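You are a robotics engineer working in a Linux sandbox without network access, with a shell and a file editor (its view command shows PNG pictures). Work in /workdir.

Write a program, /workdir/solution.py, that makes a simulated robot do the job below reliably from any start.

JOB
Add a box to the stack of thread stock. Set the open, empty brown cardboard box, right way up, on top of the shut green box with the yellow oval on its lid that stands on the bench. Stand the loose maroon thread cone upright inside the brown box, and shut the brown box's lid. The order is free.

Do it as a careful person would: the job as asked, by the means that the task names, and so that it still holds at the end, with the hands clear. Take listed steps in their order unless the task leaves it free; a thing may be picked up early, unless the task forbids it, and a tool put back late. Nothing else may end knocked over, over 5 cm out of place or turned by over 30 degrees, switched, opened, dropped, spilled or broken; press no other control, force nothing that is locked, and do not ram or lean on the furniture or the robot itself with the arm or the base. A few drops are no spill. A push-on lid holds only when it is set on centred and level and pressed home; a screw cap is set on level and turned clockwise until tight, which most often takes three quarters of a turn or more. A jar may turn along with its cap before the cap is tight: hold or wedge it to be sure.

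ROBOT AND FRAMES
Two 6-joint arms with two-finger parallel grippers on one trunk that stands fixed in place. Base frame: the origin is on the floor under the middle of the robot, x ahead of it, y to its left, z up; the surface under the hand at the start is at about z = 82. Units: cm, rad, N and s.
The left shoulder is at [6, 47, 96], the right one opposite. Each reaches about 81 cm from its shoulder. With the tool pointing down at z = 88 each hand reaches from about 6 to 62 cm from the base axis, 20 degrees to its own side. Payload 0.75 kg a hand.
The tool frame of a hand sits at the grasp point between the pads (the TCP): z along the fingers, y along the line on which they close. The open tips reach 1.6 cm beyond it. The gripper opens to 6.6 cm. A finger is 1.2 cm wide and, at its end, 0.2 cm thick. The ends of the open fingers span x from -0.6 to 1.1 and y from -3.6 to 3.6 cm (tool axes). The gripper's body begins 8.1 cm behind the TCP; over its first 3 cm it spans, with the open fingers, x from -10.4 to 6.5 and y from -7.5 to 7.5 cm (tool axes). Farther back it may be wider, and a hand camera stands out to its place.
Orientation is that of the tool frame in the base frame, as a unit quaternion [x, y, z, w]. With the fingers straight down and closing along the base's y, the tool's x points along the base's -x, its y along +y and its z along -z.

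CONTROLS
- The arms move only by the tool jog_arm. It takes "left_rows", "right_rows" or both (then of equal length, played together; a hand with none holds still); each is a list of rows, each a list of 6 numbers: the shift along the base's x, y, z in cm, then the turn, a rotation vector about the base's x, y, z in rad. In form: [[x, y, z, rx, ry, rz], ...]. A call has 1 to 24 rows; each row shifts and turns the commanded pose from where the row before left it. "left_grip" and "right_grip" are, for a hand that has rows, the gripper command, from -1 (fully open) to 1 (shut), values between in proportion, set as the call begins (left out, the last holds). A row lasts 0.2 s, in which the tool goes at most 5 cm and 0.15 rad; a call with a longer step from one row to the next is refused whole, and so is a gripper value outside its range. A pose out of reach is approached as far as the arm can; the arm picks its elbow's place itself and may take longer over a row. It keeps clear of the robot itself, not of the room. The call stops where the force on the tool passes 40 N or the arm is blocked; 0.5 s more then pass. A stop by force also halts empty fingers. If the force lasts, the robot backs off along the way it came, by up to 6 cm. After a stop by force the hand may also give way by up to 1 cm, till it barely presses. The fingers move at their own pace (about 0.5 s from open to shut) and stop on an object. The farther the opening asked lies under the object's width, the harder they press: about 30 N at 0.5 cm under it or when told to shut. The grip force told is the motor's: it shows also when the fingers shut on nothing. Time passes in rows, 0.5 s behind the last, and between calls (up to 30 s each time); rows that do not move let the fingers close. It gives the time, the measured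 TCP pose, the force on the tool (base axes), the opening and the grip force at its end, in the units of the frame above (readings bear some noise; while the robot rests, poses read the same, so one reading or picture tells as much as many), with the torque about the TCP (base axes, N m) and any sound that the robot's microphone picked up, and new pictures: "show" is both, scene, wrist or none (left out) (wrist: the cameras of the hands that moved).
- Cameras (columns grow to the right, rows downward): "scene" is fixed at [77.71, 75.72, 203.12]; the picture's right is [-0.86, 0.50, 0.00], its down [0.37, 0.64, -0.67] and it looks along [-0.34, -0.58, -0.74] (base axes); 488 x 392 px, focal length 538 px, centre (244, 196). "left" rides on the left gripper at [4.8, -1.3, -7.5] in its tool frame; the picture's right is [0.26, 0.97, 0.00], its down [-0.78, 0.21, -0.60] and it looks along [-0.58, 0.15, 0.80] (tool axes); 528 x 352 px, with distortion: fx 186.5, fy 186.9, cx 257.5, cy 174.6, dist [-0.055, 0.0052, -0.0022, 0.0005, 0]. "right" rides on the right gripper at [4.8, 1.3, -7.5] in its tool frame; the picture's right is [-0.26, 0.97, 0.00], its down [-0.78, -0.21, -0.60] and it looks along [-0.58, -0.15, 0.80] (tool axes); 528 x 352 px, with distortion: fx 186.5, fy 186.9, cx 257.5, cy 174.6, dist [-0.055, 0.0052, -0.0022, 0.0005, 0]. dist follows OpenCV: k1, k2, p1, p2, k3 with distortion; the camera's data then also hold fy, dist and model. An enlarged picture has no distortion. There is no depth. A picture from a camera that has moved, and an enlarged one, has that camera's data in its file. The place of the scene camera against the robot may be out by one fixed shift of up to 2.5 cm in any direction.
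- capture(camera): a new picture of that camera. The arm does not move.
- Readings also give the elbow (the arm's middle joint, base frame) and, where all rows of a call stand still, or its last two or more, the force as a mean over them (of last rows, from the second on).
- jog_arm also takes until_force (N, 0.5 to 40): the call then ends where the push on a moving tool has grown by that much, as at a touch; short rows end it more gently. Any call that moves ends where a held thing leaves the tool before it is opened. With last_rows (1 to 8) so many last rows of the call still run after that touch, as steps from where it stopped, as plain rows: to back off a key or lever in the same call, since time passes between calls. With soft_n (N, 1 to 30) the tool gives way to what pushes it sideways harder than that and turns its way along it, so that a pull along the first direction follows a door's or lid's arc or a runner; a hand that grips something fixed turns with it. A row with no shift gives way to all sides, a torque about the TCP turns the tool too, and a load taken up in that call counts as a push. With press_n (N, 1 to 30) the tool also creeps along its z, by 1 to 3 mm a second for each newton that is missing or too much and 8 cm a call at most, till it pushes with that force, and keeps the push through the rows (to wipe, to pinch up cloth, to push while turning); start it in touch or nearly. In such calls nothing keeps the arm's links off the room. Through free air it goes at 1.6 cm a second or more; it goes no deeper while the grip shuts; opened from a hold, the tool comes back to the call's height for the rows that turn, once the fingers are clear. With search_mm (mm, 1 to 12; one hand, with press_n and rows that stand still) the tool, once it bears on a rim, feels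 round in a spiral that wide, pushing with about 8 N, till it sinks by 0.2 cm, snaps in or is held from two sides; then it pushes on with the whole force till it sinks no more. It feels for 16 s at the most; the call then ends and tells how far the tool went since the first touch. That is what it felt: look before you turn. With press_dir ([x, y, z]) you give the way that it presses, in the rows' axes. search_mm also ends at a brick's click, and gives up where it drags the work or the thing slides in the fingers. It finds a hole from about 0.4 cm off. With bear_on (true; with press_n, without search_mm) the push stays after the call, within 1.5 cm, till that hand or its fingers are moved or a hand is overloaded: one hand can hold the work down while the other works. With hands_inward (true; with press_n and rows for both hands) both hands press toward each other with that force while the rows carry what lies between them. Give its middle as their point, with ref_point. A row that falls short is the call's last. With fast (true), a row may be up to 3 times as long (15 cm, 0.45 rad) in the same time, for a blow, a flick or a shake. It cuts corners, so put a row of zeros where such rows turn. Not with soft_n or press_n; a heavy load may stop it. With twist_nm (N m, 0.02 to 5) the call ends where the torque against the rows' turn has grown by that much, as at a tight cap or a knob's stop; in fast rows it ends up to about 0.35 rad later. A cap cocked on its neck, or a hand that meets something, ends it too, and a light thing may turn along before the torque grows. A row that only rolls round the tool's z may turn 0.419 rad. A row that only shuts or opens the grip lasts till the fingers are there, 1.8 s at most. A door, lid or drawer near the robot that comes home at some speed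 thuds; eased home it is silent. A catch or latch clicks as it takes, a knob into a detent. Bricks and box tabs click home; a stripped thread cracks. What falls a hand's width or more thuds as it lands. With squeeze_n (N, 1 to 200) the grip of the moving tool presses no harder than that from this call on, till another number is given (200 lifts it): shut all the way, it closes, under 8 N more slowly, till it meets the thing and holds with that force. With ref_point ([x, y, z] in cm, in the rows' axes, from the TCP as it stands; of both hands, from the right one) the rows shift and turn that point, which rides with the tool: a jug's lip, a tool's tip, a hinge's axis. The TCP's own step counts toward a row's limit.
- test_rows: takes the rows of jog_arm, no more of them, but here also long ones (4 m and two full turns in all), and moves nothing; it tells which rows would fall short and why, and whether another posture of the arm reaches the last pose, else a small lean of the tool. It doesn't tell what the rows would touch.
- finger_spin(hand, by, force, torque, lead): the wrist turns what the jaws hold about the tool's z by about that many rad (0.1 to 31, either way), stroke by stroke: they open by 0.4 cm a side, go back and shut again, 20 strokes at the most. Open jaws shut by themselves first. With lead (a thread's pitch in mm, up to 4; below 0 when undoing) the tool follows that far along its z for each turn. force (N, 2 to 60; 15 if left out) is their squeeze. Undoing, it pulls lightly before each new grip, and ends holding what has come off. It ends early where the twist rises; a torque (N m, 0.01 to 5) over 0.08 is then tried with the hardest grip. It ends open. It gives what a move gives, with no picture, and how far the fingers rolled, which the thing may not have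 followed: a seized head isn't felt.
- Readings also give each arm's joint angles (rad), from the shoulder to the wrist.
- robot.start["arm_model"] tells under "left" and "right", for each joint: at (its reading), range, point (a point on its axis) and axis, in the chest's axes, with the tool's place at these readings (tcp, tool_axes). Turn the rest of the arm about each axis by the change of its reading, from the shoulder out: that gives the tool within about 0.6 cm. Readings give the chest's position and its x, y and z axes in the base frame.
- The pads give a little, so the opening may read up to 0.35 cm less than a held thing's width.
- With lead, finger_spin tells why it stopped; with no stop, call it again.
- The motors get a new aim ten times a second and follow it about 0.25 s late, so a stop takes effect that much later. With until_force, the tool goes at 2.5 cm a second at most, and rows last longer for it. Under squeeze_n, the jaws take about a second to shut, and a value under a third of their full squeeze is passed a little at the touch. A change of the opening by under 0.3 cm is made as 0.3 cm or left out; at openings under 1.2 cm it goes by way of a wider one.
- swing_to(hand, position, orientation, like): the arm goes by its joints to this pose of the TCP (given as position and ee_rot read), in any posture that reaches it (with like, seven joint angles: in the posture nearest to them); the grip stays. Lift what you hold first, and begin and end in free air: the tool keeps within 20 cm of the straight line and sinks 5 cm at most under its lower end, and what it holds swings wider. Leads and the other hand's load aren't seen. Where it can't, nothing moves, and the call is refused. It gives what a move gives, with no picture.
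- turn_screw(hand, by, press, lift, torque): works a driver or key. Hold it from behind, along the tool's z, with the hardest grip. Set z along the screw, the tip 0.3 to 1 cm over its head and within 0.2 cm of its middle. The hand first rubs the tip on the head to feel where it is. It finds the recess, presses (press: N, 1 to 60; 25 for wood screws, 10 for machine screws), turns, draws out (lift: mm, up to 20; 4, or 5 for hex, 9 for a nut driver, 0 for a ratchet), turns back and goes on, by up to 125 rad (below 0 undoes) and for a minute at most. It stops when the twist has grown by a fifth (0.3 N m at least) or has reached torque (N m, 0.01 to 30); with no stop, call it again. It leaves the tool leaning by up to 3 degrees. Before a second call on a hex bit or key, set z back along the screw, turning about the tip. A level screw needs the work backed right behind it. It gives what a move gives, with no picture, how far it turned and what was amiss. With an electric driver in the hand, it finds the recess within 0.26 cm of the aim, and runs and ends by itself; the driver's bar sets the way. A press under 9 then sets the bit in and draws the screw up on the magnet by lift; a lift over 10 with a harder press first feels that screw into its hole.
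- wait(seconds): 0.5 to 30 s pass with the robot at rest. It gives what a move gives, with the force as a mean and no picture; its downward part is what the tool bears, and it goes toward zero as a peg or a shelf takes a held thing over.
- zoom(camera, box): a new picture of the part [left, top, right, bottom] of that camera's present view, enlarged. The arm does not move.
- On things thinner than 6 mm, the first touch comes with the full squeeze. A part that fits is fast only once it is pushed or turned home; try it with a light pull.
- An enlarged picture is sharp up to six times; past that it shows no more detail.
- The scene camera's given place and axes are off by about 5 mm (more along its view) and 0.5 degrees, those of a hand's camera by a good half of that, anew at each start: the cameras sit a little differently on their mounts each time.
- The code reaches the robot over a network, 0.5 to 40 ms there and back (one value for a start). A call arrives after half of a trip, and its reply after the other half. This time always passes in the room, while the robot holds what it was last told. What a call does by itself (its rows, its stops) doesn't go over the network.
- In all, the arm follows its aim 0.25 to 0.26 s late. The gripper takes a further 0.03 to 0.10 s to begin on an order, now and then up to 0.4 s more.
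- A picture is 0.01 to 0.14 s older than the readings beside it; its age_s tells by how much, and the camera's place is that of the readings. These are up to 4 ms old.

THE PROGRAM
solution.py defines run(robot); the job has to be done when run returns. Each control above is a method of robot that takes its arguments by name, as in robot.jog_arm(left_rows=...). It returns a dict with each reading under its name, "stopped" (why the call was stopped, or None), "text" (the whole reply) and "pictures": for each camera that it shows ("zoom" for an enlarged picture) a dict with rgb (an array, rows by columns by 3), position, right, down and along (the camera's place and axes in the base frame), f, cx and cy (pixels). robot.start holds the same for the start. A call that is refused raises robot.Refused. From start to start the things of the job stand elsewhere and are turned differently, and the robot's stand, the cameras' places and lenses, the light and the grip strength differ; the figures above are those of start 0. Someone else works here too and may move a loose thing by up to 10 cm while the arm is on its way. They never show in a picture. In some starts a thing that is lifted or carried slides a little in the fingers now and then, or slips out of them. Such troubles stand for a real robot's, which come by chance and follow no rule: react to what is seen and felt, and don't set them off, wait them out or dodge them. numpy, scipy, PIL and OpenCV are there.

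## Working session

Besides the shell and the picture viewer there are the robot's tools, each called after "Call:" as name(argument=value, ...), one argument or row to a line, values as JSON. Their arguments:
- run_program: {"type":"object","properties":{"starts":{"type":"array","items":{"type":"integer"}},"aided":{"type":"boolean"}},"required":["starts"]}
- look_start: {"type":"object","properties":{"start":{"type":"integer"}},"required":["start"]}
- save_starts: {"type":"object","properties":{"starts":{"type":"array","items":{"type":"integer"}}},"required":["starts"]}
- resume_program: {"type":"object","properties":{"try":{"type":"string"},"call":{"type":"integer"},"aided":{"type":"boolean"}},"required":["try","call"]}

Start 0 reads:
clock: 0.0
left_position: [30.05, 46.99, 116.76]
left_ee_rot: [0.0, 1.0, 0.0, -0.003]
left_force: [1.0, 0.4, 0.6]
left_moment: [0.01, 0.07, -0.02]
left_width: 6.59
left_gripper_force: 0.2
left_joint angles: [0.0, -0.326, 0.0, 1.543, 0.0, 1.93, -0.002]
left_elbow: [1.99, 47.02, 126.3]
right_position: [27.69, -31.39, 117.04]
right_ee_rot: [0.0, 1.0, -0.003, -0.002]
right_force: [-0.4, 0.4, 0.2]
right_moment: [-0.01, -0.03, -0.02]
right_width: 6.59
right_gripper_force: 0.0
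right_joint angles: [0.625, -0.237, 0.0, 1.452, -0.002, 1.934, 0.623]
right_elbow: [5.01, -47.7, 126.59]
chest position: [0.01, -0.01, 96.0]
chest axes: [[1.0, 0.0, 0.0], [0.0, 1.0, 0.0], [0.0, 0.0, 1.0]]
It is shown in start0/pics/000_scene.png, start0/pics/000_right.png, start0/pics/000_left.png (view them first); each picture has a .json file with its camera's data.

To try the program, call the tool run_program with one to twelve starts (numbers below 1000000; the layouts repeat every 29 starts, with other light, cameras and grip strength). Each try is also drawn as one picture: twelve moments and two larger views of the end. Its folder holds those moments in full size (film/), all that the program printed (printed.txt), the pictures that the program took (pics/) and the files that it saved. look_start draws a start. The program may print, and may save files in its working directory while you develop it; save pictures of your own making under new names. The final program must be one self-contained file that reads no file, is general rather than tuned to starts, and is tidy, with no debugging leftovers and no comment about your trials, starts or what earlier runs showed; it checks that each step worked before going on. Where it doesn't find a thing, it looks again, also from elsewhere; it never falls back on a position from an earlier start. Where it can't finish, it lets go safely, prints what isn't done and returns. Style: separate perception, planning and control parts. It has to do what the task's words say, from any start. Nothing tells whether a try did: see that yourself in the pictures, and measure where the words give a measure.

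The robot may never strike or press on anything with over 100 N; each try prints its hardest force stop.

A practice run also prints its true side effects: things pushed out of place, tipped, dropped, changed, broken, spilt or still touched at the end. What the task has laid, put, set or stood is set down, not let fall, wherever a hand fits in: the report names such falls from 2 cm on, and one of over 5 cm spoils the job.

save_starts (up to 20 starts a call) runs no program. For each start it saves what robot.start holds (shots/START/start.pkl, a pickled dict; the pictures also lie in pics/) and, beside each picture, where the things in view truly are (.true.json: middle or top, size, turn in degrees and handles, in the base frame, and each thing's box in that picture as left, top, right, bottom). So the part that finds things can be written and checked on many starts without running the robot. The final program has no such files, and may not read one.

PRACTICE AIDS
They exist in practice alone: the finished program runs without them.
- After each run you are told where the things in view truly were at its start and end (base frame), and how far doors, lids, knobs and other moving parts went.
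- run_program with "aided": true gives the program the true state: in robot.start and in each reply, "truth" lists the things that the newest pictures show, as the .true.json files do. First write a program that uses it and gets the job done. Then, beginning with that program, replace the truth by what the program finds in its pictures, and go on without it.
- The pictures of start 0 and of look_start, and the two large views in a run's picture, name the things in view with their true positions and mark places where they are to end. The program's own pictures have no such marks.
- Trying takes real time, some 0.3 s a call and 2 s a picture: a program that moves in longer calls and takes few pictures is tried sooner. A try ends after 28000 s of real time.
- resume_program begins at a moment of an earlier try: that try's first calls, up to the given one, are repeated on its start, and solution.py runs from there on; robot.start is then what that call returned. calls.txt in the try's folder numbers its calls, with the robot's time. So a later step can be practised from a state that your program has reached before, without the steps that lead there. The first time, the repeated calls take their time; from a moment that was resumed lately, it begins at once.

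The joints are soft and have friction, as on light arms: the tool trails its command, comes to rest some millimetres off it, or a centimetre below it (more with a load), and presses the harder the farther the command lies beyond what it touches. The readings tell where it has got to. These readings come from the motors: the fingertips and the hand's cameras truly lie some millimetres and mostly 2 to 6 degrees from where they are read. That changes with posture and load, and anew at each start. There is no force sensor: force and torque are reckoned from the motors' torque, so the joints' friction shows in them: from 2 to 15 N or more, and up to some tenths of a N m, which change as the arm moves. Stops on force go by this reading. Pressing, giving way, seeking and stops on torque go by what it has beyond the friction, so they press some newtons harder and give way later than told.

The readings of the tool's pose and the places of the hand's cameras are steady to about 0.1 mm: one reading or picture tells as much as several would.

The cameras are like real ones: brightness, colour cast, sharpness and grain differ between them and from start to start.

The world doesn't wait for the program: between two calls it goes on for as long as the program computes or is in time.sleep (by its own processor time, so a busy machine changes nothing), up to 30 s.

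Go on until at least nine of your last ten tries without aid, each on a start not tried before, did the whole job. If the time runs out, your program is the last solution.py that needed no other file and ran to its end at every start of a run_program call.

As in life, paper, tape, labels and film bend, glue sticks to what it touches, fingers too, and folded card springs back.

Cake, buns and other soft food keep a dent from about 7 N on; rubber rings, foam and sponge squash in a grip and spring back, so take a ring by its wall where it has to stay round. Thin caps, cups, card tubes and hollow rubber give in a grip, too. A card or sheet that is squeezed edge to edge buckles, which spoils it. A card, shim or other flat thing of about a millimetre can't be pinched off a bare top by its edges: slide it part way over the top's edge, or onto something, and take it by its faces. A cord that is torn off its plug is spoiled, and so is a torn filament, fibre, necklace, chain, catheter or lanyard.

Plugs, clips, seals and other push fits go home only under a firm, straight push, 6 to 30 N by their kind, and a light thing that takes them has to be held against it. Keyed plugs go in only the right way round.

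```bash
cd /workdir; ls -laR . | head -50; cat start0/pics/*.json; nproc; python3 -V; pip list 2>/dev/null
```

```text
.:
total 16
drwxr-xr-x  4 agent agent 4096 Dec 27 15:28 .
drwxr-xr-x 22 root  root  4096 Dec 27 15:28 ..
drwxr-xr-x  2 agent agent 4096 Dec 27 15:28 pics
drwxr-xr-x  3 agent agent 4096 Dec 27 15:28 start0

./pics:
total 8
drwxr-xr-x 2 agent agent 4096 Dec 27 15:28 .
drwxr-xr-x 4 agent agent 4096 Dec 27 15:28 ..

./start0:
total 12
drwxr-xr-x 3 agent agent 4096 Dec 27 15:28 .
drwxr-xr-x 4 agent agent 4096 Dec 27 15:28 ..
drwxr-xr-x 2 agent agent 4096 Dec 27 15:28 pics

./start0/pics:
total 828
drwxr-xr-x 2 agent agent   4096 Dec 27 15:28 .
drwxr-xr-x 3 agent agent   4096 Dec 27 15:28 ..
-rw-r--r-- 1 agent agent    275 Jan  1  1970 000_left.json
-rw-r--r-- 1 agent agent 254716 Jan  1  1970 000_left.png
-rw-r--r-- 1 agent agent    276 Jan  1  1970 000_right.json
-rw-r--r-- 1 agent agent 262256 Jan  1  1970 000_right.png
-rw-r--r-- 1 agent agent    195 Jan  1  1970 000_scene.json
-rw-r--r-- 1 agent agent 300554 Jan  1  1970 000_scene.png
{"position": [25.31, 45.69, 124.25], "right": [-0.2566, 0.9665, -0.0001], "down": [0.7784, 0.2066, 0.5928], "along": [0.5729, 0.1521, -0.8054], "f": 186.5, "cx": 257.5, "cy": 174.6, "fy": 186.9, "dist": [-0.055, 0.0052, -0.0022, 0.0005, 0], "model": "radial", "age_s": 0.037}{"position": [22.91, -30.1, 124.45], "right": [0.2545, 0.9671, -0.0063], "down": [0.7786, -0.2011, 0.5944], "along": [0.5736, -0.1562, -0.8041], "f": 186.5, "cx": 257.5, "cy": 174.6, "fy": 186.9, "dist": [-0.055, 0.0052, -0.0022, 0.0005, 0], "model": "radial", "age_s": 0.046}{"position": [77.71, 75.72, 203.12], "right": [-0.8643, 0.503, 0.0], "down": [0.3722, 0.6395, -0.6727], "along": [-0.3384, -0.5814, -0.7399], "f": 538.5, "cx": 244.0, "cy": 196.0, "age_s":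 0.025}2
Python 3.13.15
```

View /workdir/start0/pics/000_scene.png

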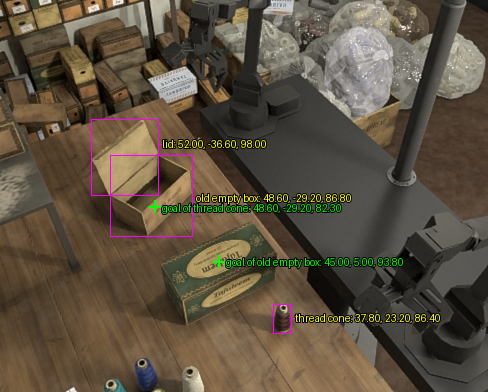

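View /workdir/start0/pics/000_right.png

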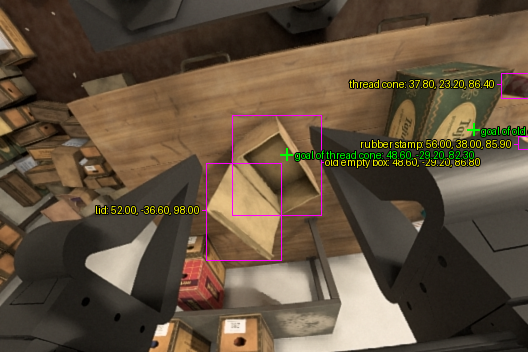

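View /workdir/start0/pics/000_left.png

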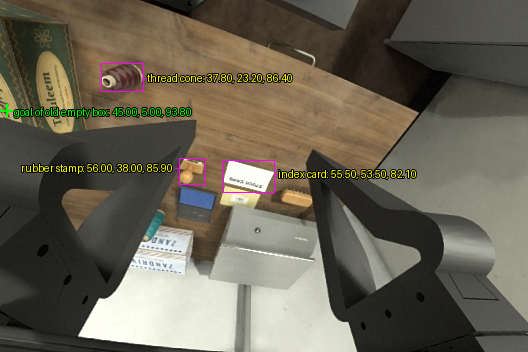

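Call:
save_starts(
  starts=[0,1,2,3,4,5,6,7,8,9,10,11,12,13,14,15,16,17,18,19],
)

```text
shots/0: start.pkl, pics/000_scene.true.json, pics/000_right.true.json, pics/000_left.true.json
shots/1: start.pkl, pics/000_scene.true.json, pics/000_right.true.json, pics/000_left.true.json
shots/2: start.pkl, pics/000_scene.true.json, pics/000_right.true.json, pics/000_left.true.json
shots/3: start.pkl, pics/000_scene.true.json, pics/000_right.true.json, pics/000_left.true.json
shots/4: start.pkl, pics/000_scene.true.json, pics/000_right.true.json, pics/000_left.true.json
shots/5: start.pkl, pics/000_scene.true.json, pics/000_right.true.json, pics/000_left.true.json
shots/6: start.pkl, pics/000_scene.true.json, pics/000_right.true.json, pics/000_left.true.json
shots/7: start.pkl, pics/000_scene.true.json, pics/000_right.true.json, pics/000_left.true.json
shots/8: start.pkl, pics/000_scene.true.json, pics/000_right.true.json, pics/000_left.true.json
shots/9: start.pkl, pics/000_scene.true.json, pics/000_right.true.json, pics/000_left.true.json
shots/10: start.pkl, pics/000_scene.true.json, pics/000_right.true.json, pics/000_left.true.json
shots/11: start.pkl, pics/000_scene.true.json, pics/000_right.true.json, pics/000_left.true.json
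shots/12: start.pkl, pics/000_scene.true.json, pics/000_right.true.json, pics/000_left.true.json
shots/13: start.pkl, pics/000_scene.true.json, pics/000_right.true.json, pics/000_left.true.json
shots/14: start.pkl, pics/000_scene.true.json, pics/000_right.true.json, pics/000_left.true.json
shots/15: start.pkl, pics/000_scene.true.json, pics/000_right.true.json, pics/000_left.true.json
shots/16: start.pkl, pics/000_scene.true.json, pics/000_right.true.json, pics/000_left.true.json
shots/17: start.pkl, pics/000_scene.true.json, pics/000_right.true.json, pics/000_left.true.json
shots/18: start.pkl, pics/000_scene.true.json, pics/000_right.true.json, pics/000_left.true.json
shots/19: start.pkl, pics/000_scene.true.json, pics/000_right.true.json, pics/000_left.true.json
```

Call:
save_starts(
  starts=[20,21,22,23,24,25,26,27,28,29,30,31,32,33,34,35,36,37,38,39],
)

```text
shots/20: start.pkl, pics/000_scene.true.json, pics/000_right.true.json, pics/000_left.true.json
shots/21: start.pkl, pics/000_scene.true.json, pics/000_right.true.json, pics/000_left.true.json
shots/22: start.pkl, pics/000_scene.true.json, pics/000_right.true.json, pics/000_left.true.json
shots/23: start.pkl, pics/000_scene.true.json, pics/000_right.true.json, pics/000_left.true.json
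shots/24: start.pkl, pics/000_scene.true.json, pics/000_right.true.json, pics/000_left.true.json
shots/25: start.pkl, pics/000_scene.true.json, pics/000_right.true.json, pics/000_left.true.json
shots/26: start.pkl, pics/000_scene.true.json, pics/000_right.true.json, pics/000_left.true.json
shots/27: start.pkl, pics/000_scene.true.json, pics/000_right.true.json, pics/000_left.true.json
shots/28: start.pkl, pics/000_scene.true.json, pics/000_right.true.json, pics/000_left.true.json
shots/29: start.pkl, pics/000_scene.true.json, pics/000_right.true.json, pics/000_left.true.json
shots/30: start.pkl, pics/000_scene.true.json, pics/000_right.true.json, pics/000_left.true.json
shots/31: start.pkl, pics/000_scene.true.json, pics/000_right.true.json, pics/000_left.true.json
shots/32: start.pkl, pics/000_scene.true.json, pics/000_right.true.json, pics/000_left.true.json
shots/33: start.pkl, pics/000_scene.true.json, pics/000_right.true.json, pics/000_left.true.json
shots/34: start.pkl, pics/000_scene.true.json, pics/000_right.true.json, pics/000_left.true.json
shots/35: start.pkl, pics/000_scene.true.json, pics/000_right.true.json, pics/000_left.true.json
shots/36: start.pkl, pics/000_scene.true.json, pics/000_right.true.json, pics/000_left.true.json
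shots/37: start.pkl, pics/000_scene.true.json, pics/000_right.true.json, pics/000_left.true.json
shots/38: start.pkl, pics/000_scene.true.json, pics/000_right.true.json, pics/000_left.true.json
shots/39: start.pkl, pics/000_scene.true.json, pics/000_right.true.json, pics/000_left.true.json
```

```bash
cd /workdir; ls -R shots/0; cat shots/0/pics/000_scene.true.json; echo; cat shots/0/pics/000_right.true.json; echo; cat shots/0/pics/000_left.true.json; python3 -c "
import pickle
s=pickle.load(open('shots/0/start.pkl','rb'))
for k,v in s.items():
    if k!='pictures': print(k,':',v)
for k,v in s['pictures'].items(): print(k,{a:(b if a!='rgb' else b.shape) for a,b in v.items()})
import numpy,scipy,cv2,PIL
print(numpy.__version__,scipy.__version__,cv2.__version__,PIL.__version__)
"; free -g; python3 -c "help('modules')" 2>/dev/null | head -100
```

```text
shots/0:
pics
start.pkl

shots/0/pics:
000_left.json
000_left.png
000_left.true.json
000_right.json
000_right.png
000_right.true.json
000_scene.json
000_scene.png
000_scene.true.json
{"time_s": 0.0, "things": [{"name": "old empty box", "centre": [48.6, -29.2, 86.8], "size": [12.0, 20.0, 9.7], "yaw": 114.0, "tilt": 0, "foot_top_z": [82.0, 91.7], "box": [110, 155, 192, 236]}, {"name": "top of the Tajuleem box of red thread", "top": [45.0, 5.0, 93.8], "size": [12.5, 26.0], "yaw": -90.0}, {"name": "thread cone", "centre": [37.8, 23.2, 86.4], "size": [4.5, 4.5, 8.7], "yaw": 59.0, "tilt": 0, "foot_top_z": [82.0, 90.7], "box": [273, 304, 291, 333]}, {"name": "heap box", "top": [48.6, -29.2, 82.3], "size": [11.2, 19.2], "yaw": 114.0}, {"name": "lid", "centre": [52.0, -36.6, 98.0], "handles": [[52.8, -38.3, 102.9]], "moves": "turns", "axis": [0.91, 0.41, 0.0], "pivot": [51.1, -34.7, 91.8], "now": 110.0, "shut_open": [0.0, 130.0],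 "box": [91, 119, 158, 195]}, {"name": "rubber stamp", "centre": [56.0, 38.0, 85.9], "size": [6.2, 3.2, 7.8], "yaw": -90.0, "tilt": 0, "foot_top_z": [82.0, 89.8], "handles": [[56.0, 38.0, 88.1]]}, {"name": "index card", "centre": [55.5, 53.5, 82.1], "size": [12.7, 7.6, 0.2], "yaw": -90.0, "tilt": 0, "foot_top_z": [82.0, 82.2]}]}
{"time_s": 0.0, "things": [{"name": "old empty box", "centre": [48.6, -29.2, 86.8], "size": [12.0, 20.0, 9.7], "yaw": 114.0, "tilt": 0, "foot_top_z": [82.0, 91.7], "box": [232, 115, 321, 215]}, {"name": "top of the Tajuleem box of red thread", "top": [45.0, 5.0, 93.8], "size": [12.5, 26.0], "yaw": -90.0}, {"name": "thread cone", "centre": [37.8, 23.2, 86.4], "size": [4.5, 4.5, 8.7], "yaw": 59.0, "tilt": 0, "foot_top_z": [82.0, 90.7], "box": [501, 73, 537, 98]}, {"name": "heap box", "top": [48.6, -29.2, 82.3], "size": [11.2, 19.2], "yaw": 114.0}, {"name": "lid", "centre": [52.0, -36.6, 98.0], "handles": [[52.8, -38.3, 102.9]], "moves": "turns", "axis": [0.91, 0.41, 0.0], "pivot": [51.1, -34.7, 91.8], "now": 110.0, "shut_open": [0.0, 130.0], "box": [206, 163, 281, 260]}, {"name": "rubber stamp", "centre": [56.0, 38.0, 85.9], "size": [6.2, 3.2, 7.8], "yaw": -90.0, "tilt": 0, "foot_top_z": [82.0, 89.8], "handles": [[56.0, 38.0, 88.1]], "box": [518, 136, 538, 149]}, {"name": "index card", "centre": [55.5, 53.5, 82.1], "size": [12.7, 7.6, 0.2], "yaw": -90.0, "tilt": 0, "foot_top_z": [82.0, 82.2]}]}
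{"time_s": 0.0, "things": [{"name": "old empty box", "centre": [48.6, -29.2, 86.8], "size": [12.0, 20.0, 9.7], "yaw": 114.0, "tilt": 0, "foot_top_z": [82.0, 91.7]}, {"name": "top of the Tajuleem box of red thread", "top": [45.0, 5.0, 93.8], "size": [12.5, 26.0], "yaw": -90.0}, {"name": "thread cone", "centre": [37.8, 23.2, 86.4], "size": [4.5, 4.5, 8.7], "yaw": 59.0, "tilt": 0, "foot_top_z": [82.0, 90.7], "box": [101, 63, 143, 91]}, {"name": "heap box", "top": [48.6, -29.2, 82.3], "size": [11.2, 19.2], "yaw": 114.0}, {"name": "lid", "centre": [52.0, -36.6, 98.0], "handles": [[52.8, -38.3, 102.9]], "moves": "turns", "axis": [0.91, 0.41, 0.0], "pivot": [51.1, -34.7, 91.8], "now": 110.0, "shut_open": [0.0, 130.0]}, {"name": "rubber stamp", "centre": [56.0, 38.0, 85.9], "size": [6.2, 3.2, 7.8], "yaw": -90.0, "tilt": 0, "foot_top_z": [82.0, 89.8], "handles": [[56.0, 38.0, 88.1]], "box": [179, 158, 205, 184]}, {"name": "index card", "centre": [55.5, 53.5, 82.1], "size": [12.7, 7.6, 0.2], "yaw": -90.0, "tilt": 0, "foot_top_z": [82.0, 82.2], "box": [223, 160, 274, 192]}]}stopped : None
text : clock: 0.0
left_position: [30.05, 46.99, 116.76]
left_ee_rot: [0.0, 1.0, 0.0, -0.003]
left_force: [1.0, 0.4, 0.6]
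left_moment: [0.01, 0.07, -0.02]
left_width: 6.59
left_gripper_force: 0.2
left_joint angles: [0.0, -0.326, 0.0, 1.543, 0.0, 1.93, -0.002]
left_elbow: [1.99, 47.02, 126.3]
right_position: [27.69, -31.39, 117.04]
right_ee_rot: [0.0, 1.0, -0.003, -0.002]
right_force: [-0.4, 0.4, 0.2]
right_moment: [-0.01, -0.03, -0.02]
right_width: 6.59
right_gripper_force: 0.0
right_joint angles: [0.625, -0.237, 0.0, 1.452, -0.002, 1.934, 0.623]
right_elbow: [5.01, -47.7, 126.59]
chest position: [0.01, -0.01, 96.0]
chest axes: [[1.0, 0.0, 0.0], [0.0, 1.0, 0.0], [0.0, 0.0, 1.0]]
clock : 0.0
left_position : [30.05, 46.99, 116.76]
left_ee_rot : [0.0, 1.0, 0.0, -0.003]
left_force : [1.0, 0.4, 0.6]
left_moment : [0.01, 0.07, -0.02]
left_width : 6.59
left_gripper_force : 0.2
left_joint angles : [0.0, -0.326, 0.0, 1.543, 0.0, 1.93, -0.002]
left_elbow : [1.99, 47.02, 126.3]
right_position : [27.69, -31.39, 117.04]
right_ee_rot : [0.0, 1.0, -0.003, -0.002]
right_force : [-0.4, 0.4, 0.2]
right_moment : [-0.01, -0.03, -0.02]
right_width : 6.59
right_gripper_force : 0.0
right_joint angles : [0.625, -0.237, 0.0, 1.452, -0.002, 1.934, 0.623]
right_elbow : [5.01, -47.7, 126.59]
chest position : [0.01, -0.01, 96.0]
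chest axes : [[1.0, 0.0, 0.0], [0.0, 1.0, 0.0], [0.0, 0.0, 1.0]]
arm_model : {'left': {'at': [-0.00052, -0.32655, 0.0, 1.54322, 0.0007, 1.93033, -0.00105], 'range': [[-3.05433, 3.05433], [-1.81514, 1.22173], [0.0, 0.0], [0.03491, 3.10669], [-3.05433, 3.05433], [-1.8326, 2.19911], [-3.05433, 3.05433]], 'point': [[6.0, 47.0, -4.81], [6.0, 47.0, 0.0], [6.0, 47.0, 0.0], [2.02, 47.0, 30.33], [20.78, 47.01, 37.26], [30.16, 47.01, 40.73], [30.1, 47.01, 30.25]], 'axis': [[0.0, 0.0, -1.0], [-0.0006, 1.0, 0.0], [0.0, 0.0, 0.0], [-0.0006, 1.0, 0.0], [-0.938, -0.0005, -0.3467], [-0.0003, 1.0, -0.0007], [0.0055, 0.0007, 1.0]], 'slides': [False, False, False, False, False, False, False], 'tcp': [30.05, 47.0, 20.75], 'tool_axes': [[-1.0, 0.0, 0.0047], [0.0, 1.0, -0.0007], [-0.0047, -0.0007, -1.0]]}, 'right': {'at': [0.62448, -0.23702, 0.0, 1.45159, -0.00105, 1.93382, 0.62238], 'range': [[-3.05433, 3.05433], [-1.81514, 1.22173], [0.0, 0.0], [0.03491, 3.10669], [-3.05433, 3.05433], [-1.8326, 2.19911], [-3.05433, 3.05433]], 'point': [[6.0, -47.0, -4.8], [6.0, -47.0, 0.0], [6.0, -47.0, 0.0], [4.98, -47.74, 30.56], [20.19, -36.78, 37.53], [27.79, -31.3, 41.02], [27.74, -31.35, 30.55]], 'axis': [[0.0, 0.0, 1.0], [-0.5846, 0.8113, 0.0], [0.0, 0.0, 0.0], [-0.5846, 0.8113, 0.0], [0.7604, 0.5479, 0.3488], [-0.5843, 0.8115, -0.001], [-0.005, -0.0048, -1.0]], 'slides': [False, False, False, False, False, False, False], 'tcp': [27.7, -31.39, 21.05], 'tool_axes': [[-1.0, -0.0009, 0.0042], [-0.0009, 1.0, -0.0048], [-0.0042, -0.0048, -1.0]]}}
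scene {'position': array([ 77.71,  75.72, 203.12]), 'right': array([-0.8643,  0.503 ,  0.    ]), 'down': array([ 0.3722,  0.6395, -0.6727]), 'along': array([-0.3384, -0.5814, -0.7399]), 'f': 538.5, 'cx': 244.0, 'cy': 196.0, 'age_s': 0.025, 'rgb': (392, 488, 3)}
right {'position': array([ 22.91, -30.1 , 124.45]), 'right': array([ 0.2545,  0.9671, -0.0063]), 'down': array([ 0.7786, -0.2011,  0.5944]), 'along': array([ 0.5736, -0.1562, -0.8041]), 'f': 186.5, 'cx': 257.5, 'cy': 174.6, 'fy': 186.9, 'dist': array([-0.055 ,  0.0052, -0.0022,  0.0005,  0.    ]), 'model': 'radial', 'age_s': 0.046, 'rgb': (352, 528, 3)}
left {'position': array([ 25.31,  45.69, 124.25]), 'right': array([-2.566e-01,  9.665e-01, -1.000e-04]), 'down': array([0.7784, 0.2066, 0.5928]), 'along': array([ 0.5729,  0.1521, -0.8054]), 'f': 186.5, 'cx': 257.5, 'cy': 174.6, 'fy': 186.9, 'dist': array([-0.055 ,  0.0052, -0.0022,  0.0005,  0.    ]), 'model': 'radial', 'age_s': 0.037, 'rgb': (352, 528, 3)}
2.3.5 1.16.1 4.12.0 12.3.0
               total        used        free      shared  buff/cache   available
Mem:               3           0           3           0           0           3
Swap:              0           0           0

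Please wait a moment while I gather a list of all available modules...

OpenGL              _stat               fcntl               readline
PIL                 _statistics         filecmp             reprlib
__future__          _string             fileinput           resource
__hello__           _strptime           fnmatch             rlcompleter
__phello__          _struct             fractions           robot_link
_abc                _suggestions        fsspec              runpy
_aix_support        _symtable           ftplib              sched
_android_support    _sysconfig          functools           scipy
_apple_support      _sysconfigdata__linux_x86_64-linux-gnu gc                  secrets
_ast                _testbuffer         genericpath         select
_asyncio            _testcapi           getopt              selectors
_bisect             _testclinic         getpass             shelve
_blake2             _testclinic_limited gettext             shlex
_bz2                _testexternalinspection glfw                shutil
_codecs             _testimportmultiple glob                signal
_codecs_cn          _testinternalcapi   graphlib            site
_codecs_hk          _testlimitedcapi    grp                 smtplib
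_codecs_iso2022     _testmultiphase     gzip                socket
_codecs_jp          _testsinglephase    hashlib             socketserver
_codecs_kr          _thread             heapq               sqlite3
_codecs_tw          _threading_local    hmac                sre_compile
_collections        _tokenize           html                sre_constants
_collections_abc    _tracemalloc        http                sre_parse
_colorize           _typing             idlelib             ssl
_compat_pickle      _uuid               imaplib             stat
_compression        _warnings           importlib           statistics
_contextvars        _weakref            importlib_resources string
_csv                _weakrefset         inspect             stringprep
_ctypes             _xxtestfuzz         io                  struct
_ctypes_test        _zoneinfo           ipaddress           subprocess
_curses             abc                 itertools           symtable
_curses_panel       absl                json                sys
_datetime           antigravity         keyword             sysconfig
_dbm                argparse            linecache           syslog
_decimal            array               locale              tabnanny
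_elementtree        ast                 logging             tarfile
_functools          asyncio             lzma                tempfile
_gdbm               atexit              mailbox             termios
_hashlib            base64              marshal             test
_heapq              bdb                 math                textwrap
_imp                binascii            mimetypes           this
_interpchannels     bisect              mmap                threading
_interpqueues       builtins            modulefinder        time
_interpreters       bz2                 mujoco              timeit
_io                 cProfile            multiprocessing     tkinter
_ios_support        calendar            netrc               token
_json               cmath               ntpath              tokenize
_locale             cmd                 nturl2path          tomllib
_lsprof             code                numbers             trace
_lzma               codecs              numpy               traceback
_markupbase         codeop              opcode              tracemalloc
_md5                collections         operator            tty
_multibytecodec     colorsys            optparse            turtle
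_multiprocessing    compileall          os                  turtledemo
_opcode             concurrent          pathlib             types
_opcode_metadata    configparser        pdb                 typing
_operator           contextlib          pickle              typing_extensions
_osx_support        contextvars         pickletools         unicodedata
_pickle             copy                pkgutil             unittest
_posixshmem         copyreg             platform            urllib
_posixsubprocess    csv                 plistlib            uuid
_py_abc             ctypes              poplib              venv
_pydatetime         curses              posix               warnings
_pydecimal          cv2                 posixpath           wave
_pyio               dataclasses         pprint              weakref
_pylong             datetime            profile             webbrowser
_pyrepl             dbm                 pstats              wsgiref
_queue              decimal             pty                 xml
_random             difflib             pwd                 xmlrpc
_sha1               dis                 py_compile          xxlimited
_sha2               doctest             pyclbr              xxlimited_35
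_sha3               email               pydoc               xxsubtype
_signal             encodings           pydoc_data          zipapp
_sitebuiltins       ensurepip           pyexpat             zipfile
_socket             enum                queue               zipimport
_sqlite3            errno               quopri              zipp
_sre                etils               random              zlib
_ssl                faulthandler        re                  zoneinfo

Enter any module name to get more help.  Or, type "modules spam" to search
for modules whose name or summary contain the string "spam".
```

```bash
cd /workdir; cat > tab.py <<'E'
import json,pickle,numpy as np
for s in range(40):
    T={}
    for c in ['scene','left','right']:
        for t in json.load(open(f'shots/{s}/pics/000_{c}.true.json'))['things']: T.setdefault(t['name'],t)
    st=pickle.load(open(f'shots/{s}/start.pkl','rb'))
    b=T['old empty box'];g=[v for k,v in T.items() if k.startswith('top of')][0];c=T['thread cone'];l=T['lid']
    print(s,'B',b['centre'],b['size'],b['yaw'],'G',g['top'],g['size'],g['yaw'],'C',c['centre'],c['size'],'L',l['now'],l['pivot'],l['axis'])
for s in range(40):
    T={}
    for c in ['scene','left','right']:
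        for t in json.load(open(f'shots/{s}/pics/000_{c}.true.json'))['things']: T.setdefault(t['name'],t)
    st=pickle.load(open(f'shots/{s}/start.pkl','rb'))
    print(s,st['left_position'],st['right_position'],st['pictures']['scene']['position'],st['pictures']['scene']['f'],st['pictures']['left']['f'],st['chest position'],[(k,v.get('centre')) for k,v in T.items() if k not in('old empty box','thread cone','lid','heap box') and not k.startswith('top of')])
E
python3 tab.py
python3 -c "
from PIL import Image
import pickle
for n,rng in enumerate([range(0,12),range(12,24),range(24,36)]):
    im=Image.new('RGB',(488*4,392*3))
    for i,s in enumerate(rng):
        st=pickle.load(open(f'shots/{s}/start.pkl','rb'))
        im.paste(Image.fromarray(st['pictures']['scene']['rgb']),(488*(i%4),392*(i//4)))
    im.save(f'pics/m{n}.png')
"
```

```text
0 B [48.6, -29.2, 86.8] [12.0, 20.0, 9.7] 114.0 G [45.0, 5.0, 93.8] [12.5, 26.0] -90.0 C [37.8, 23.2, 86.4] [4.5, 4.5, 8.7] L 110.0 [51.1, -34.7, 91.8] [0.91, 0.41, 0.0]
1 B [55.4, -17.3, 86.8] [12.0, 20.0, 9.7] 142.0 G [50.0, 10.0, 93.8] [12.5, 26.0] -90.0 C [50.9, 40.8, 86.4] [4.5, 4.5, 8.7] L 110.0 [60.1, -21.0, 91.8] [0.62, 0.78, 0.0]
2 B [61.5, -27.1, 86.8] [12.0, 20.0, 9.7] 127.0 G [50.0, 5.0, 93.8] [12.5, 26.0] -90.0 C [41.3, 20.1, 86.4] [4.5, 4.5, 8.7] L 110.0 [65.1, -31.9, 91.8] [0.8, 0.6, 0.0]
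3 B [60.0, -13.1, 86.8] [12.0, 20.0, 9.7] -130.0 G [45.0, 15.0, 93.8] [12.5, 26.0] -90.0 C [46.7, 25.8, 86.4] [4.5, 4.5, 8.7] L 110.0 [63.8, -8.5, 91.8] [-0.77, 0.64, 0.0]
4 B [50.0, -22.9, 86.8] [12.0, 20.0, 9.7] 173.0 G [45.0, 5.0, 93.8] [12.5, 26.0] -90.0 C [47.0, 18.6, 86.4] [4.5, 4.5, 8.7] L 110.0 [55.9, -23.6, 91.8] [0.12, 0.99, 0.0]
5 B [50.8, -16.5, 86.8] [12.0, 20.0, 9.7] 134.0 G [45.0, 10.0, 93.8] [12.5, 26.0] -90.0 C [51.8, 23.0, 86.4] [4.5, 4.5, 8.7] L 110.0 [55.0, -20.8, 91.8] [0.72, 0.69, 0.0]
6 B [61.6, -18.1, 86.8] [12.0, 20.0, 9.7] 155.0 G [45.0, 5.0, 93.8] [12.5, 26.0] -90.0 C [55.7, 15.6, 86.4] [4.5, 4.5, 8.7] L 110.0 [67.0, -20.7, 91.8] [0.43, 0.9, 0.0]
7 B [60.0, -23.8, 86.8] [12.0, 20.0, 9.7] -127.0 G [50.0, 0.0, 93.8] [12.5, 26.0] -90.0 C [39.9, 10.8, 86.4] [4.5, 4.5, 8.7] L 110.0 [63.6, -19.0, 91.8] [-0.8, 0.6, 0.0]
8 B [51.0, -26.9, 86.8] [12.0, 20.0, 9.7] 125.0 G [45.0, 0.0, 93.8] [12.5, 26.0] -90.0 C [35.1, 27.8, 86.4] [4.5, 4.5, 8.7] L 110.0 [54.5, -31.8, 91.8] [0.82, 0.58, 0.0]
9 B [46.8, -18.6, 86.8] [12.0, 20.0, 9.7] 151.0 G [45.0, 5.0, 93.8] [12.5, 26.0] -90.0 C [35.2, 23.4, 86.4] [4.5, 4.5, 8.7] L 110.0 [52.0, -21.5, 91.8] [0.49, 0.87, 0.0]
10 B [51.8, -26.5, 86.8] [12.0, 20.0, 9.7] 130.0 G [40.0, 0.0, 93.8] [12.5, 26.0] -90.0 C [37.0, 17.2, 86.4] [4.5, 4.5, 8.7] L 110.0 [55.7, -31.1, 91.8] [0.77, 0.64, 0.0]
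11 B [49.0, -20.5, 86.8] [12.0, 20.0, 9.7] 139.0 G [45.0, 10.0, 93.8] [12.5, 26.0] -90.0 C [31.3, 24.2, 86.4] [4.5, 4.5, 8.7] L 110.0 [53.5, -24.5, 91.8] [0.66, 0.75, 0.0]
12 B [42.9, -17.7, 86.8] [12.0, 20.0, 9.7] -143.0 G [40.0, 5.0, 93.8] [12.5, 26.0] -90.0 C [48.2, 26.3, 86.4] [4.5, 4.5, 8.7] L 110.0 [47.7, -14.1, 91.8] [-0.6, 0.8, 0.0]
13 B [50.3, -23.0, 86.8] [12.0, 20.0, 9.7] 138.0 G [45.0, 10.0, 93.8] [12.5, 26.0] -90.0 C [41.1, 40.5, 86.4] [4.5, 4.5, 8.7] L 110.0 [54.8, -27.0, 91.8] [0.67, 0.75, 0.0]
14 B [48.8, -17.5, 86.8] [12.0, 20.0, 9.7] -157.0 G [45.0, 5.0, 93.8] [12.5, 26.0] -90.0 C [43.1, 36.3, 86.4] [4.5, 4.5, 8.7] L 110.0 [54.3, -15.2, 91.8] [-0.39, 0.92, 0.0]
15 B [54.9, -22.8, 86.8] [12.0, 20.0, 9.7] -116.0 G [50.0, 5.0, 93.8] [12.5, 26.0] -90.0 C [43.1, 16.1, 86.4] [4.5, 4.5, 8.7] L 110.0 [57.5, -17.4, 91.8] [-0.9, 0.43, 0.0]
16 B [50.1, -31.2, 86.8] [12.0, 20.0, 9.7] 104.0 G [40.0, 0.0, 93.8] [12.5, 26.0] -90.0 C [31.4, 24.3, 86.4] [4.5, 4.5, 8.7] L 110.0 [51.6, -37.0, 91.8] [0.97, 0.25, 0.0]
17 B [61.5, -18.4, 86.8] [12.0, 20.0, 9.7] -172.0 G [45.0, 5.0, 93.8] [12.5, 26.0] -90.0 C [35.4, 16.9, 86.4] [4.5, 4.5, 8.7] L 110.0 [67.4, -17.6, 91.8] [-0.13, 0.99, 0.0]
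18 B [55.4, -20.6, 86.8] [12.0, 20.0, 9.7] -139.0 G [40.0, 5.0, 93.8] [12.5, 26.0] -90.0 C [49.8, 21.1, 86.4] [4.5, 4.5, 8.7] L 110.0 [59.9, -16.6, 91.8] [-0.66, 0.75, 0.0]
19 B [52.9, -27.0, 86.8] [12.0, 20.0, 9.7] 169.0 G [40.0, 0.0, 93.8] [12.5, 26.0] -90.0 C [27.2, 15.7, 86.4] [4.5, 4.5, 8.7] L 110.0 [58.8, -28.2, 91.8] [0.19, 0.98, 0.0]
20 B [55.5, -26.5, 86.8] [12.0, 20.0, 9.7] 174.0 G [40.0, 0.0, 93.8] [12.5, 26.0] -90.0 C [39.2, 30.7, 86.4] [4.5, 4.5, 8.7] L 110.0 [61.5, -27.2, 91.8] [0.11, 0.99, 0.0]
21 B [53.7, -29.9, 86.8] [12.0, 20.0, 9.7] 125.0 G [50.0, 5.0, 93.8] [12.5, 26.0] -90.0 C [53.8, 36.5, 86.4] [4.5, 4.5, 8.7] L 110.0 [57.2, -34.8, 91.8] [0.82, 0.58, 0.0]
22 B [51.2, -23.2, 86.8] [12.0, 20.0, 9.7] -105.0 G [40.0, 0.0, 93.8] [12.5, 26.0] -90.0 C [44.5, 13.2, 86.4] [4.5, 4.5, 8.7] L 110.0 [52.8, -17.4, 91.8] [-0.96, 0.26, 0.0]
23 B [55.9, -29.6, 86.8] [12.0, 20.0, 9.7] 127.0 G [50.0, 0.0, 93.8] [12.5, 26.0] -90.0 C [56.4, 20.2, 86.4] [4.5, 4.5, 8.7] L 110.0 [59.5, -34.4, 91.8] [0.8, 0.6, 0.0]
24 B [62.7, -22.1, 86.8] [12.0, 20.0, 9.7] -107.0 G [50.0, 10.0, 93.8] [12.5, 26.0] -90.0 C [41.3, 34.1, 86.4] [4.5, 4.5, 8.7] L 110.0 [64.5, -16.4, 91.8] [-0.96, 0.29, 0.0]
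25 B [51.6, -27.7, 86.8] [12.0, 20.0, 9.7] 161.0 G [40.0, 5.0, 93.8] [12.5, 26.0] -90.0 C [39.0, 34.3, 86.4] [4.5, 4.5, 8.7] L 110.0 [57.3, -29.6, 91.8] [0.32, 0.95, 0.0]
26 B [56.8, -23.1, 86.8] [12.0, 20.0, 9.7] -129.0 G [50.0, 0.0, 93.8] [12.5, 26.0] -90.0 C [35.9, 17.3, 86.4] [4.5, 4.5, 8.7] L 110.0 [60.6, -18.4, 91.8] [-0.78, 0.63, 0.0]
27 B [59.4, -22.3, 86.8] [12.0, 20.0, 9.7] -172.0 G [45.0, 5.0, 93.8] [12.5, 26.0] -90.0 C [53.0, 20.7, 86.4] [4.5, 4.5, 8.7] L 110.0 [65.3, -21.4, 91.8] [-0.14, 0.99, 0.0]
28 B [49.8, -17.8, 86.8] [12.0, 20.0, 9.7] 151.0 G [45.0, 5.0, 93.8] [12.5, 26.0] -90.0 C [32.1, 15.2, 86.4] [4.5, 4.5, 8.7] L 110.0 [55.0, -20.7, 91.8] [0.49, 0.87, 0.0]
29 B [48.6, -29.2, 86.8] [12.0, 20.0, 9.7] 114.0 G [45.0, 5.0, 93.8] [12.5, 26.0] -90.0 C [37.8, 23.2, 86.4] [4.5, 4.5, 8.7] L 110.0 [51.1, -34.7, 91.8] [0.91, 0.41, 0.0]
30 B [55.4, -17.3, 86.8] [12.0, 20.0, 9.7] 142.0 G [50.0, 10.0, 93.8] [12.5, 26.0] -90.0 C [50.9, 40.8, 86.4] [4.5, 4.5, 8.7] L 110.0 [60.1, -21.0, 91.8] [0.62, 0.78, 0.0]
31 B [61.5, -27.1, 86.8] [12.0, 20.0, 9.7] 127.0 G [50.0, 5.0, 93.8] [12.5, 26.0] -90.0 C [41.3, 20.1, 86.4] [4.5, 4.5, 8.7] L 110.0 [65.1, -31.9, 91.8] [0.8, 0.6, 0.0]
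32 B [60.0, -13.1, 86.8] [12.0, 20.0, 9.7] -130.0 G [45.0, 15.0, 93.8] [12.5, 26.0] -90.0 C [46.7, 25.8, 86.4] [4.5, 4.5, 8.7] L 110.0 [63.8, -8.5, 91.8] [-0.77, 0.64, 0.0]
33 B [50.0, -22.9, 86.8] [12.0, 20.0, 9.7] 173.0 G [45.0, 5.0, 93.8] [12.5, 26.0] -90.0 C [47.0, 18.6, 86.4] [4.5, 4.5, 8.7] L 110.0 [55.9, -23.6, 91.8] [0.12, 0.99, 0.0]
34 B [50.8, -16.5, 86.8] [12.0, 20.0, 9.7] 134.0 G [45.0, 10.0, 93.8] [12.5, 26.0] -90.0 C [51.8, 23.0, 86.4] [4.5, 4.5, 8.7] L 110.0 [55.0, -20.8, 91.8] [0.72, 0.69, 0.0]
35 B [61.6, -18.1, 86.8] [12.0, 20.0, 9.7] 155.0 G [45.0, 5.0, 93.8] [12.5, 26.0] -90.0 C [55.7, 15.6, 86.4] [4.5, 4.5, 8.7] L 110.0 [67.0, -20.7, 91.8] [0.43, 0.9, 0.0]
36 B [60.0, -23.8, 86.8] [12.0, 20.0, 9.7] -127.0 G [50.0, 0.0, 93.8] [12.5, 26.0] -90.0 C [39.9, 10.8, 86.4] [4.5, 4.5, 8.7] L 110.0 [63.6, -19.0, 91.8] [-0.8, 0.6, 0.0]
37 B [51.0, -26.9, 86.8] [12.0, 20.0, 9.7] 125.0 G [45.0, 0.0, 93.8] [12.5, 26.0] -90.0 C [35.1, 27.8, 86.4] [4.5, 4.5, 8.7] L 110.0 [54.5, -31.8, 91.8] [0.82, 0.58, 0.0]
38 B [46.8, -18.6, 86.8] [12.0, 20.0, 9.7] 151.0 G [45.0, 5.0, 93.8] [12.5, 26.0] -90.0 C [35.2, 23.4, 86.4] [4.5, 4.5, 8.7] L 110.0 [52.0, -21.5, 91.8] [0.48, 0.87, 0.0]
39 B [51.8, -26.5, 86.8] [12.0, 20.0, 9.7] 130.0 G [40.0, 0.0, 93.8] [12.5, 26.0] -90.0 C [37.0, 17.2, 86.4] [4.5, 4.5, 8.7] L 110.0 [55.7, -31.1, 91.8] [0.77, 0.64, 0.0]
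0 [30.05, 46.99, 116.76] [27.69, -31.39, 117.04] [ 77.71  75.72 203.12] 538.5 186.5 [0.01, -0.01, 96.0] [('rubber stamp', [56.0, 38.0, 85.9]), ('index card', [55.5, 53.5, 82.1])]
1 [28.45, 6.07, 113.51] [29.36, -19.84, 113.62] [ 88.37  38.13 171.16] 434.9 186.5 [-0.01, 0.0, 95.99] [('Tajuleem box of red thread', [50.0, 10.0, 87.7])]
2 [28.52, 5.58, 113.53] [27.4, -22.48, 113.73] [ 67.01  51.31 159.85] 426.6 186.5 [-0.01, 0.0, 96.01] [('Tajuleem box of red thread', [50.0, 5.0, 87.7])]
3 [27.91, 8.26, 113.55] [24.69, -66.36, 112.86] [ 39.24  64.31 150.6 ] 430.5 186.5 [0.0, 0.01, 96.01] [('Tajuleem box of red thread', [45.0, 15.0, 87.7])]
4 [39.71, 47.07, 113.37] [29.91, -19.06, 113.66] [ 83.39 -47.32 159.69] 447.1 186.5 [-0.0, 0.01, 96.0] [('rubber stamp', [56.0, 38.0, 85.9]), ('index card', [55.5, 53.5, 82.1]), ('Tajuleem box of red thread', [45.0, 5.0, 87.7]), ('fresh shade label', [64.5, 53.5, 82.2]), ('label backing card', [64.5, 53.5, 82.1]), ('nail brush', [57.0, 69.0, 83.7]), ('shop scale tare button', [69.7, 61.0, 88.4]), ('ink pad', [71.0, 41.0, 82.8]), ('supplies drawer', [44.7, 55.0, 70.2])]
5 [28.9, 4.73, 113.47] [25.8, -13.15, 113.61] [ 88.4   22.26 163.49] 433.0 186.5 [-0.01, -0.02, 96.0] [('Tajuleem box of red thread', [45.0, 10.0, 87.7])]
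6 [28.46, 5.93, 113.52] [29.39, -19.78, 117.22] [ 61.11  60.94 146.76] 447.8 186.5 [-0.01, 0.0, 96.01] [('Tajuleem box of red thread', [45.0, 5.0, 87.7])]
7 [28.52, 5.51, 113.44] [28.69, -20.82, 113.69] [  8.02 103.26 194.51] 538.5 186.5 [0.0, -0.01, 95.97] [('Tajuleem box of red thread', [50.0, 0.0, 87.7])]
8 [30.05, 46.97, 115.8] [30.23, -28.91, 116.05] [ 72.21  58.3  171.8 ] 450.9 186.5 [-0.01, 0.01, 95.99] [('index card', [55.5, 48.5, 82.1]), ('Tajuleem box of red thread', [45.0, 0.0, 87.7])]
9 [30.06, 47.0, 115.79] [30.82, -17.52, 113.63] [ 44.98  78.59 154.74] 497.5 186.5 [-0.01, -0.01, 95.99] [('Tajuleem box of red thread', [45.0, 5.0, 87.7]), ('rubber stamp', [56.0, 38.0, 85.9]), ('index card', [55.5, 53.5, 82.1])]
10 [30.05, 47.0, 116.67] [31.41, -27.68, 117.07] [ 11.28  59.3  172.13] 362.3 186.5 [0.0, 0.01, 96.0] [('index card', [50.5, 48.5, 82.1]), ('rubber stamp', [51.0, 33.0, 85.9]), ('Tajuleem box of red thread', [40.0, 0.0, 87.7]), ('nail brush', [52.0, 64.0, 83.7])]
11 [30.06, 47.02, 115.76] [29.15, -20.16, 113.68] [ 87.86  60.11 155.02] 424.8 186.5 [0.01, 0.0, 96.01] [('rubber stamp', [56.0, 43.0, 85.9]), ('Tajuleem box of red thread', [45.0, 10.0, 87.7]), ('index card', [55.5, 58.5, 82.1])]
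12 [39.69, 46.92, 113.42] [27.62, -22.26, 113.67] [ 39.77 -95.26 166.84] 538.5 186.5 [0.0, 0.01, 96.0] [('rubber stamp', [51.0, 38.0, 85.9]), ('index card', [50.5, 53.5, 82.1]), ('fresh shade label', [59.5, 53.5, 82.2]), ('label backing card', [59.5, 53.5, 82.1]), ('shop scale tare button', [64.6, 61.0, 88.4]), ('nail brush', [52.0, 69.0, 83.7]), ('ink pad', [66.0, 41.0, 82.8]), ('Tajuleem box of red thread', [40.0, 5.0, 87.7])]
13 [30.05, 47.04, 115.81] [30.5, -18.07, 115.93] [ 50.94  64.13 171.  ] 351.6 186.5 [-0.0, -0.01, 96.01] [('rubber stamp', [56.0, 43.0, 85.9]), ('Tajuleem box of red thread', [45.0, 10.0, 87.7]), ('index card', [55.5, 58.5, 82.1])]
14 [28.37, 6.28, 113.5] [29.61, -19.41, 113.7] [ 63.76 -55.45 155.73] 444.6 186.5 [0.0, 0.0, 96.01] [('Tajuleem box of red thread', [45.0, 5.0, 87.7])]
15 [30.04, 46.95, 115.87] [31.26, -27.84, 113.68] [ 79.74 -43.22 168.41] 416.1 186.5 [-0.01, 0.0, 96.0] [('rubber stamp', [61.0, 38.0, 85.9])]
16 [39.68, 47.04, 113.35] [29.24, -29.99, 113.75] [ 12.2  121.87 221.55] 538.5 186.5 [0.0, 0.01, 95.99] [('index card', [50.5, 48.5, 82.1]), ('rubber stamp', [51.0, 33.0, 85.9]), ('nail brush', [52.0, 64.0, 83.7]), ('shop scale tare button', [64.6, 56.0, 88.4]), ('fresh shade label', [59.5, 48.5, 82.2]), ('label backing card', [59.5, 48.5, 82.1]), ('spent cardboard core', [51.0, 75.0, 87.4]), ('ink pad', [66.0, 36.0, 82.8]), ('Tajuleem box of red thread', [40.0, 0.0, 87.7])]
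17 [28.03, 7.5, 113.53] [29.02, -20.34, 113.66] [ 57.66  44.07 165.94] 481.4 186.5 [-0.0, 0.01, 96.01] [('Tajuleem box of red thread', [45.0, 5.0, 87.7])]
18 [39.68, 47.03, 113.28] [27.64, -22.17, 113.66] [ 65.93 -58.6  156.86] 416.6 186.5 [0.01, 0.01, 95.99] [('rubber stamp', [51.0, 38.0, 85.9]), ('index card', [50.5, 53.5, 82.1]), ('fresh shade label', [59.5, 53.5, 82.2]), ('label backing card', [59.5, 53.5, 82.1]), ('shop scale tare button', [64.6, 61.0, 88.4]), ('nail brush', [52.0, 69.0, 83.7]), ('ink pad', [66.0, 41.0, 82.8]), ('Tajuleem box of red thread', [40.0, 5.0, 87.7])]
19 [39.73, 47.06, 113.4] [33.38, -34.71, 113.74] [ 10.65  62.42 168.19] 420.3 186.5 [-0.02, -0.0, 96.0] [('index card', [50.5, 48.5, 82.1]), ('rubber stamp', [51.0, 33.0, 85.9]), ('nail brush', [52.0, 64.0, 83.7]), ('shop scale tare button', [64.7, 56.0, 88.4]), ('fresh shade label', [59.5, 48.5, 82.2]), ('label backing card', [59.5, 48.5, 82.1]), ('spent cardboard core', [51.0, 75.0, 87.4]), ('ink pad', [66.0, 36.0, 82.8])]
20 [30.02, 47.0, 115.82] [31.62, -27.45, 113.67] [-14.71 -70.93 188.16] 538.5 186.5 [-0.01, -0.01, 96.0] [('index card', [50.5, 48.5, 82.1]), ('Tajuleem box of red thread', [40.0, 0.0, 87.7]), ('rubber stamp', [51.0, 33.0, 85.9]), ('nail brush', [52.0, 64.0, 83.7]), ('fresh shade label', [59.5, 48.5, 82.2]), ('label backing card', [59.5, 48.5, 82.1])]
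21 [30.02, 46.96, 115.8] [29.47, -19.73, 113.62] [-23.15 -36.09 203.77] 505.2 186.5 [0.0, 0.02, 95.99] [('Tajuleem box of red thread', [50.0, 5.0, 87.7]), ('rubber stamp', [61.0, 38.0, 85.9])]
22 [39.73, 47.03, 113.35] [28.04, -21.66, 113.61] [ 70.44 -45.63 166.73] 443.0 186.5 [0.02, -0.0, 95.99] [('index card', [50.5, 48.5, 82.1]), ('rubber stamp', [51.0, 33.0, 85.9]), ('nail brush', [52.0, 64.0, 83.7]), ('shop scale tare button', [64.6, 56.0, 88.4]), ('fresh shade label', [59.5, 48.5, 82.2]), ('label backing card', [59.5, 48.5, 82.1]), ('Tajuleem box of red thread', [40.0, 0.0, 87.7]), ('spent cardboard core', [51.0, 75.0, 87.4]), ('ink pad', [66.0, 36.0, 82.8])]
23 [39.72, 46.9, 113.4] [30.86, -28.26, 113.76] [ 19.93  60.23 171.33] 357.9 186.5 [0.01, -0.02, 95.99] [('index card', [60.5, 48.5, 82.1]), ('nail brush', [62.0, 64.0, 83.7]), ('fresh shade label', [69.5, 48.5, 82.2]), ('label backing card', [69.5, 48.5, 82.1]), ('shop scale tare button', [74.7, 56.0, 88.4]), ('Tajuleem box of red thread', [50.0, 0.0, 87.7]), ('supplies drawer', [49.7, 50.0, 70.2])]
24 [39.69, 46.99, 113.42] [29.87, -19.1, 113.59] [-17.48 103.14 217.67] 538.5 186.5 [-0.01, -0.02, 95.99] [('rubber stamp', [61.0, 43.0, 85.9]), ('index card', [60.5, 58.5, 82.1]), ('fresh shade label', [69.5, 58.5, 82.2]), ('label backing card', [69.5, 58.5, 82.1])]
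25 [39.74, 47.04, 113.36] [29.18, -20.13, 113.65] [ 70.59  60.99 167.78] 428.1 186.5 [0.0, 0.01, 96.01] [('rubber stamp', [51.0, 38.0, 85.9]), ('index card', [50.5, 53.5, 82.1]), ('fresh shade label', [59.5, 53.5, 82.2]), ('label backing card', [59.5, 53.5, 82.1]), ('shop scale tare button', [64.6, 61.0, 88.4]), ('Tajuleem box of red thread', [40.0, 5.0, 87.7]), ('nail brush', [52.0, 69.0, 83.7]), ('ink pad', [66.0, 41.0, 82.8]), ('spent cardboard core', [51.0, 80.0, 87.4])]
26 [30.0, 47.04, 115.8] [28.18, -21.52, 113.69] [ 66.17 -57.33 163.01] 377.7 186.5 [-0.0, 0.01, 95.99] [('Tajuleem box of red thread', [50.0, 0.0, 87.7])]
27 [28.17, 7.28, 113.59] [28.92, -20.48, 113.69] [ 52.65  58.88 151.38] 413.0 186.5 [-0.01, -0.0, 95.99] [('Tajuleem box of red thread', [45.0, 5.0, 87.7])]
28 [28.36, 6.33, 113.55] [27.72, -22.13, 116.95] [ 78.26  43.32 149.02] 481.6 186.5 [-0.0, 0.0, 96.0] [('Tajuleem box of red thread', [45.0, 5.0, 87.7])]
29 [30.07, 46.99, 116.32] [34.1, -39.3, 116.66] [ 85.26  55.4  166.58] 519.2 186.5 [-0.01, 0.0, 95.99] [('rubber stamp', [56.0, 38.0, 85.9]), ('index card', [55.5, 53.5, 82.1])]
30 [28.44, 6.16, 113.52] [29.99, -18.82, 113.61] [ 83.84  49.14 167.77] 391.2 186.5 [0.0, 0.01, 95.99] [('Tajuleem box of red thread', [50.0, 10.0, 87.7])]
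31 [30.03, 47.0, 115.83] [30.98, -28.15, 113.73] [ 35.55  65.51 171.76] 446.4 186.5 [-0.0, 0.01, 96.01] [('rubber stamp', [61.0, 38.0, 85.9])]
32 [27.95, 8.08, 113.53] [30.12, -18.69, 115.83] [ 79.08 -39.99 160.01] 460.2 186.5 [-0.0, -0.0, 95.99] [('Tajuleem box of red thread', [45.0, 15.0, 87.7])]
33 [30.04, 47.02, 117.51] [27.19, -22.75, 117.71] [ 30.57  59.79 174.84] 488.3 186.5 [0.01, 0.01, 96.01] [('rubber stamp', [56.0, 38.0, 85.9]), ('index card', [55.5, 53.5, 82.1])]
34 [28.7, 5.29, 113.53] [30.83, -17.42, 116.55] [ 85.59 113.92 196.91] 538.5 186.5 [0.02, -0.01, 95.98] [('Tajuleem box of red thread', [45.0, 10.0, 87.7])]
35 [28.17, 7.13, 113.51] [29.79, -19.22, 113.58] [ 83.57  41.84 157.25] 458.0 186.5 [-0.0, 0.01, 96.01] [('Tajuleem box of red thread', [45.0, 5.0, 87.7])]
36 [30.06, 47.02, 115.77] [27.51, -22.41, 113.7] [ 77.93 -58.95 205.81] 538.5 186.5 [-0.01, -0.01, 95.99] [('Tajuleem box of red thread', [50.0, 0.0, 87.7])]
37 [30.05, 46.97, 115.79] [30.15, -29.01, 116.03] [ 58.61  79.75 153.46] 486.9 186.5 [0.01, -0.01, 95.99] [('index card', [55.5, 48.5, 82.1]), ('Tajuleem box of red thread', [45.0, 0.0, 87.7])]
38 [28.04, 7.55, 113.51] [30.25, -18.39, 113.64] [ 45.18  58.05 155.14] 395.6 186.5 [-0.01, -0.01, 96.01] [('Tajuleem box of red thread', [45.0, 5.0, 87.7])]
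39 [30.05, 47.02, 115.82] [31.47, -27.63, 113.69] [ 10.47 -66.34 204.95] 538.5 186.5 [-0.0, 0.0, 96.01] [('index card', [50.5, 48.5, 82.1]), ('Tajuleem box of red thread', [40.0, 0.0, 87.7]), ('rubber stamp', [51.0, 33.0, 85.9]), ('nail brush', [52.0, 64.0, 83.7]), ('fresh shade label', [59.5, 48.5, 82.2]), ('label backing card', [59.5, 48.5, 82.1])]
```

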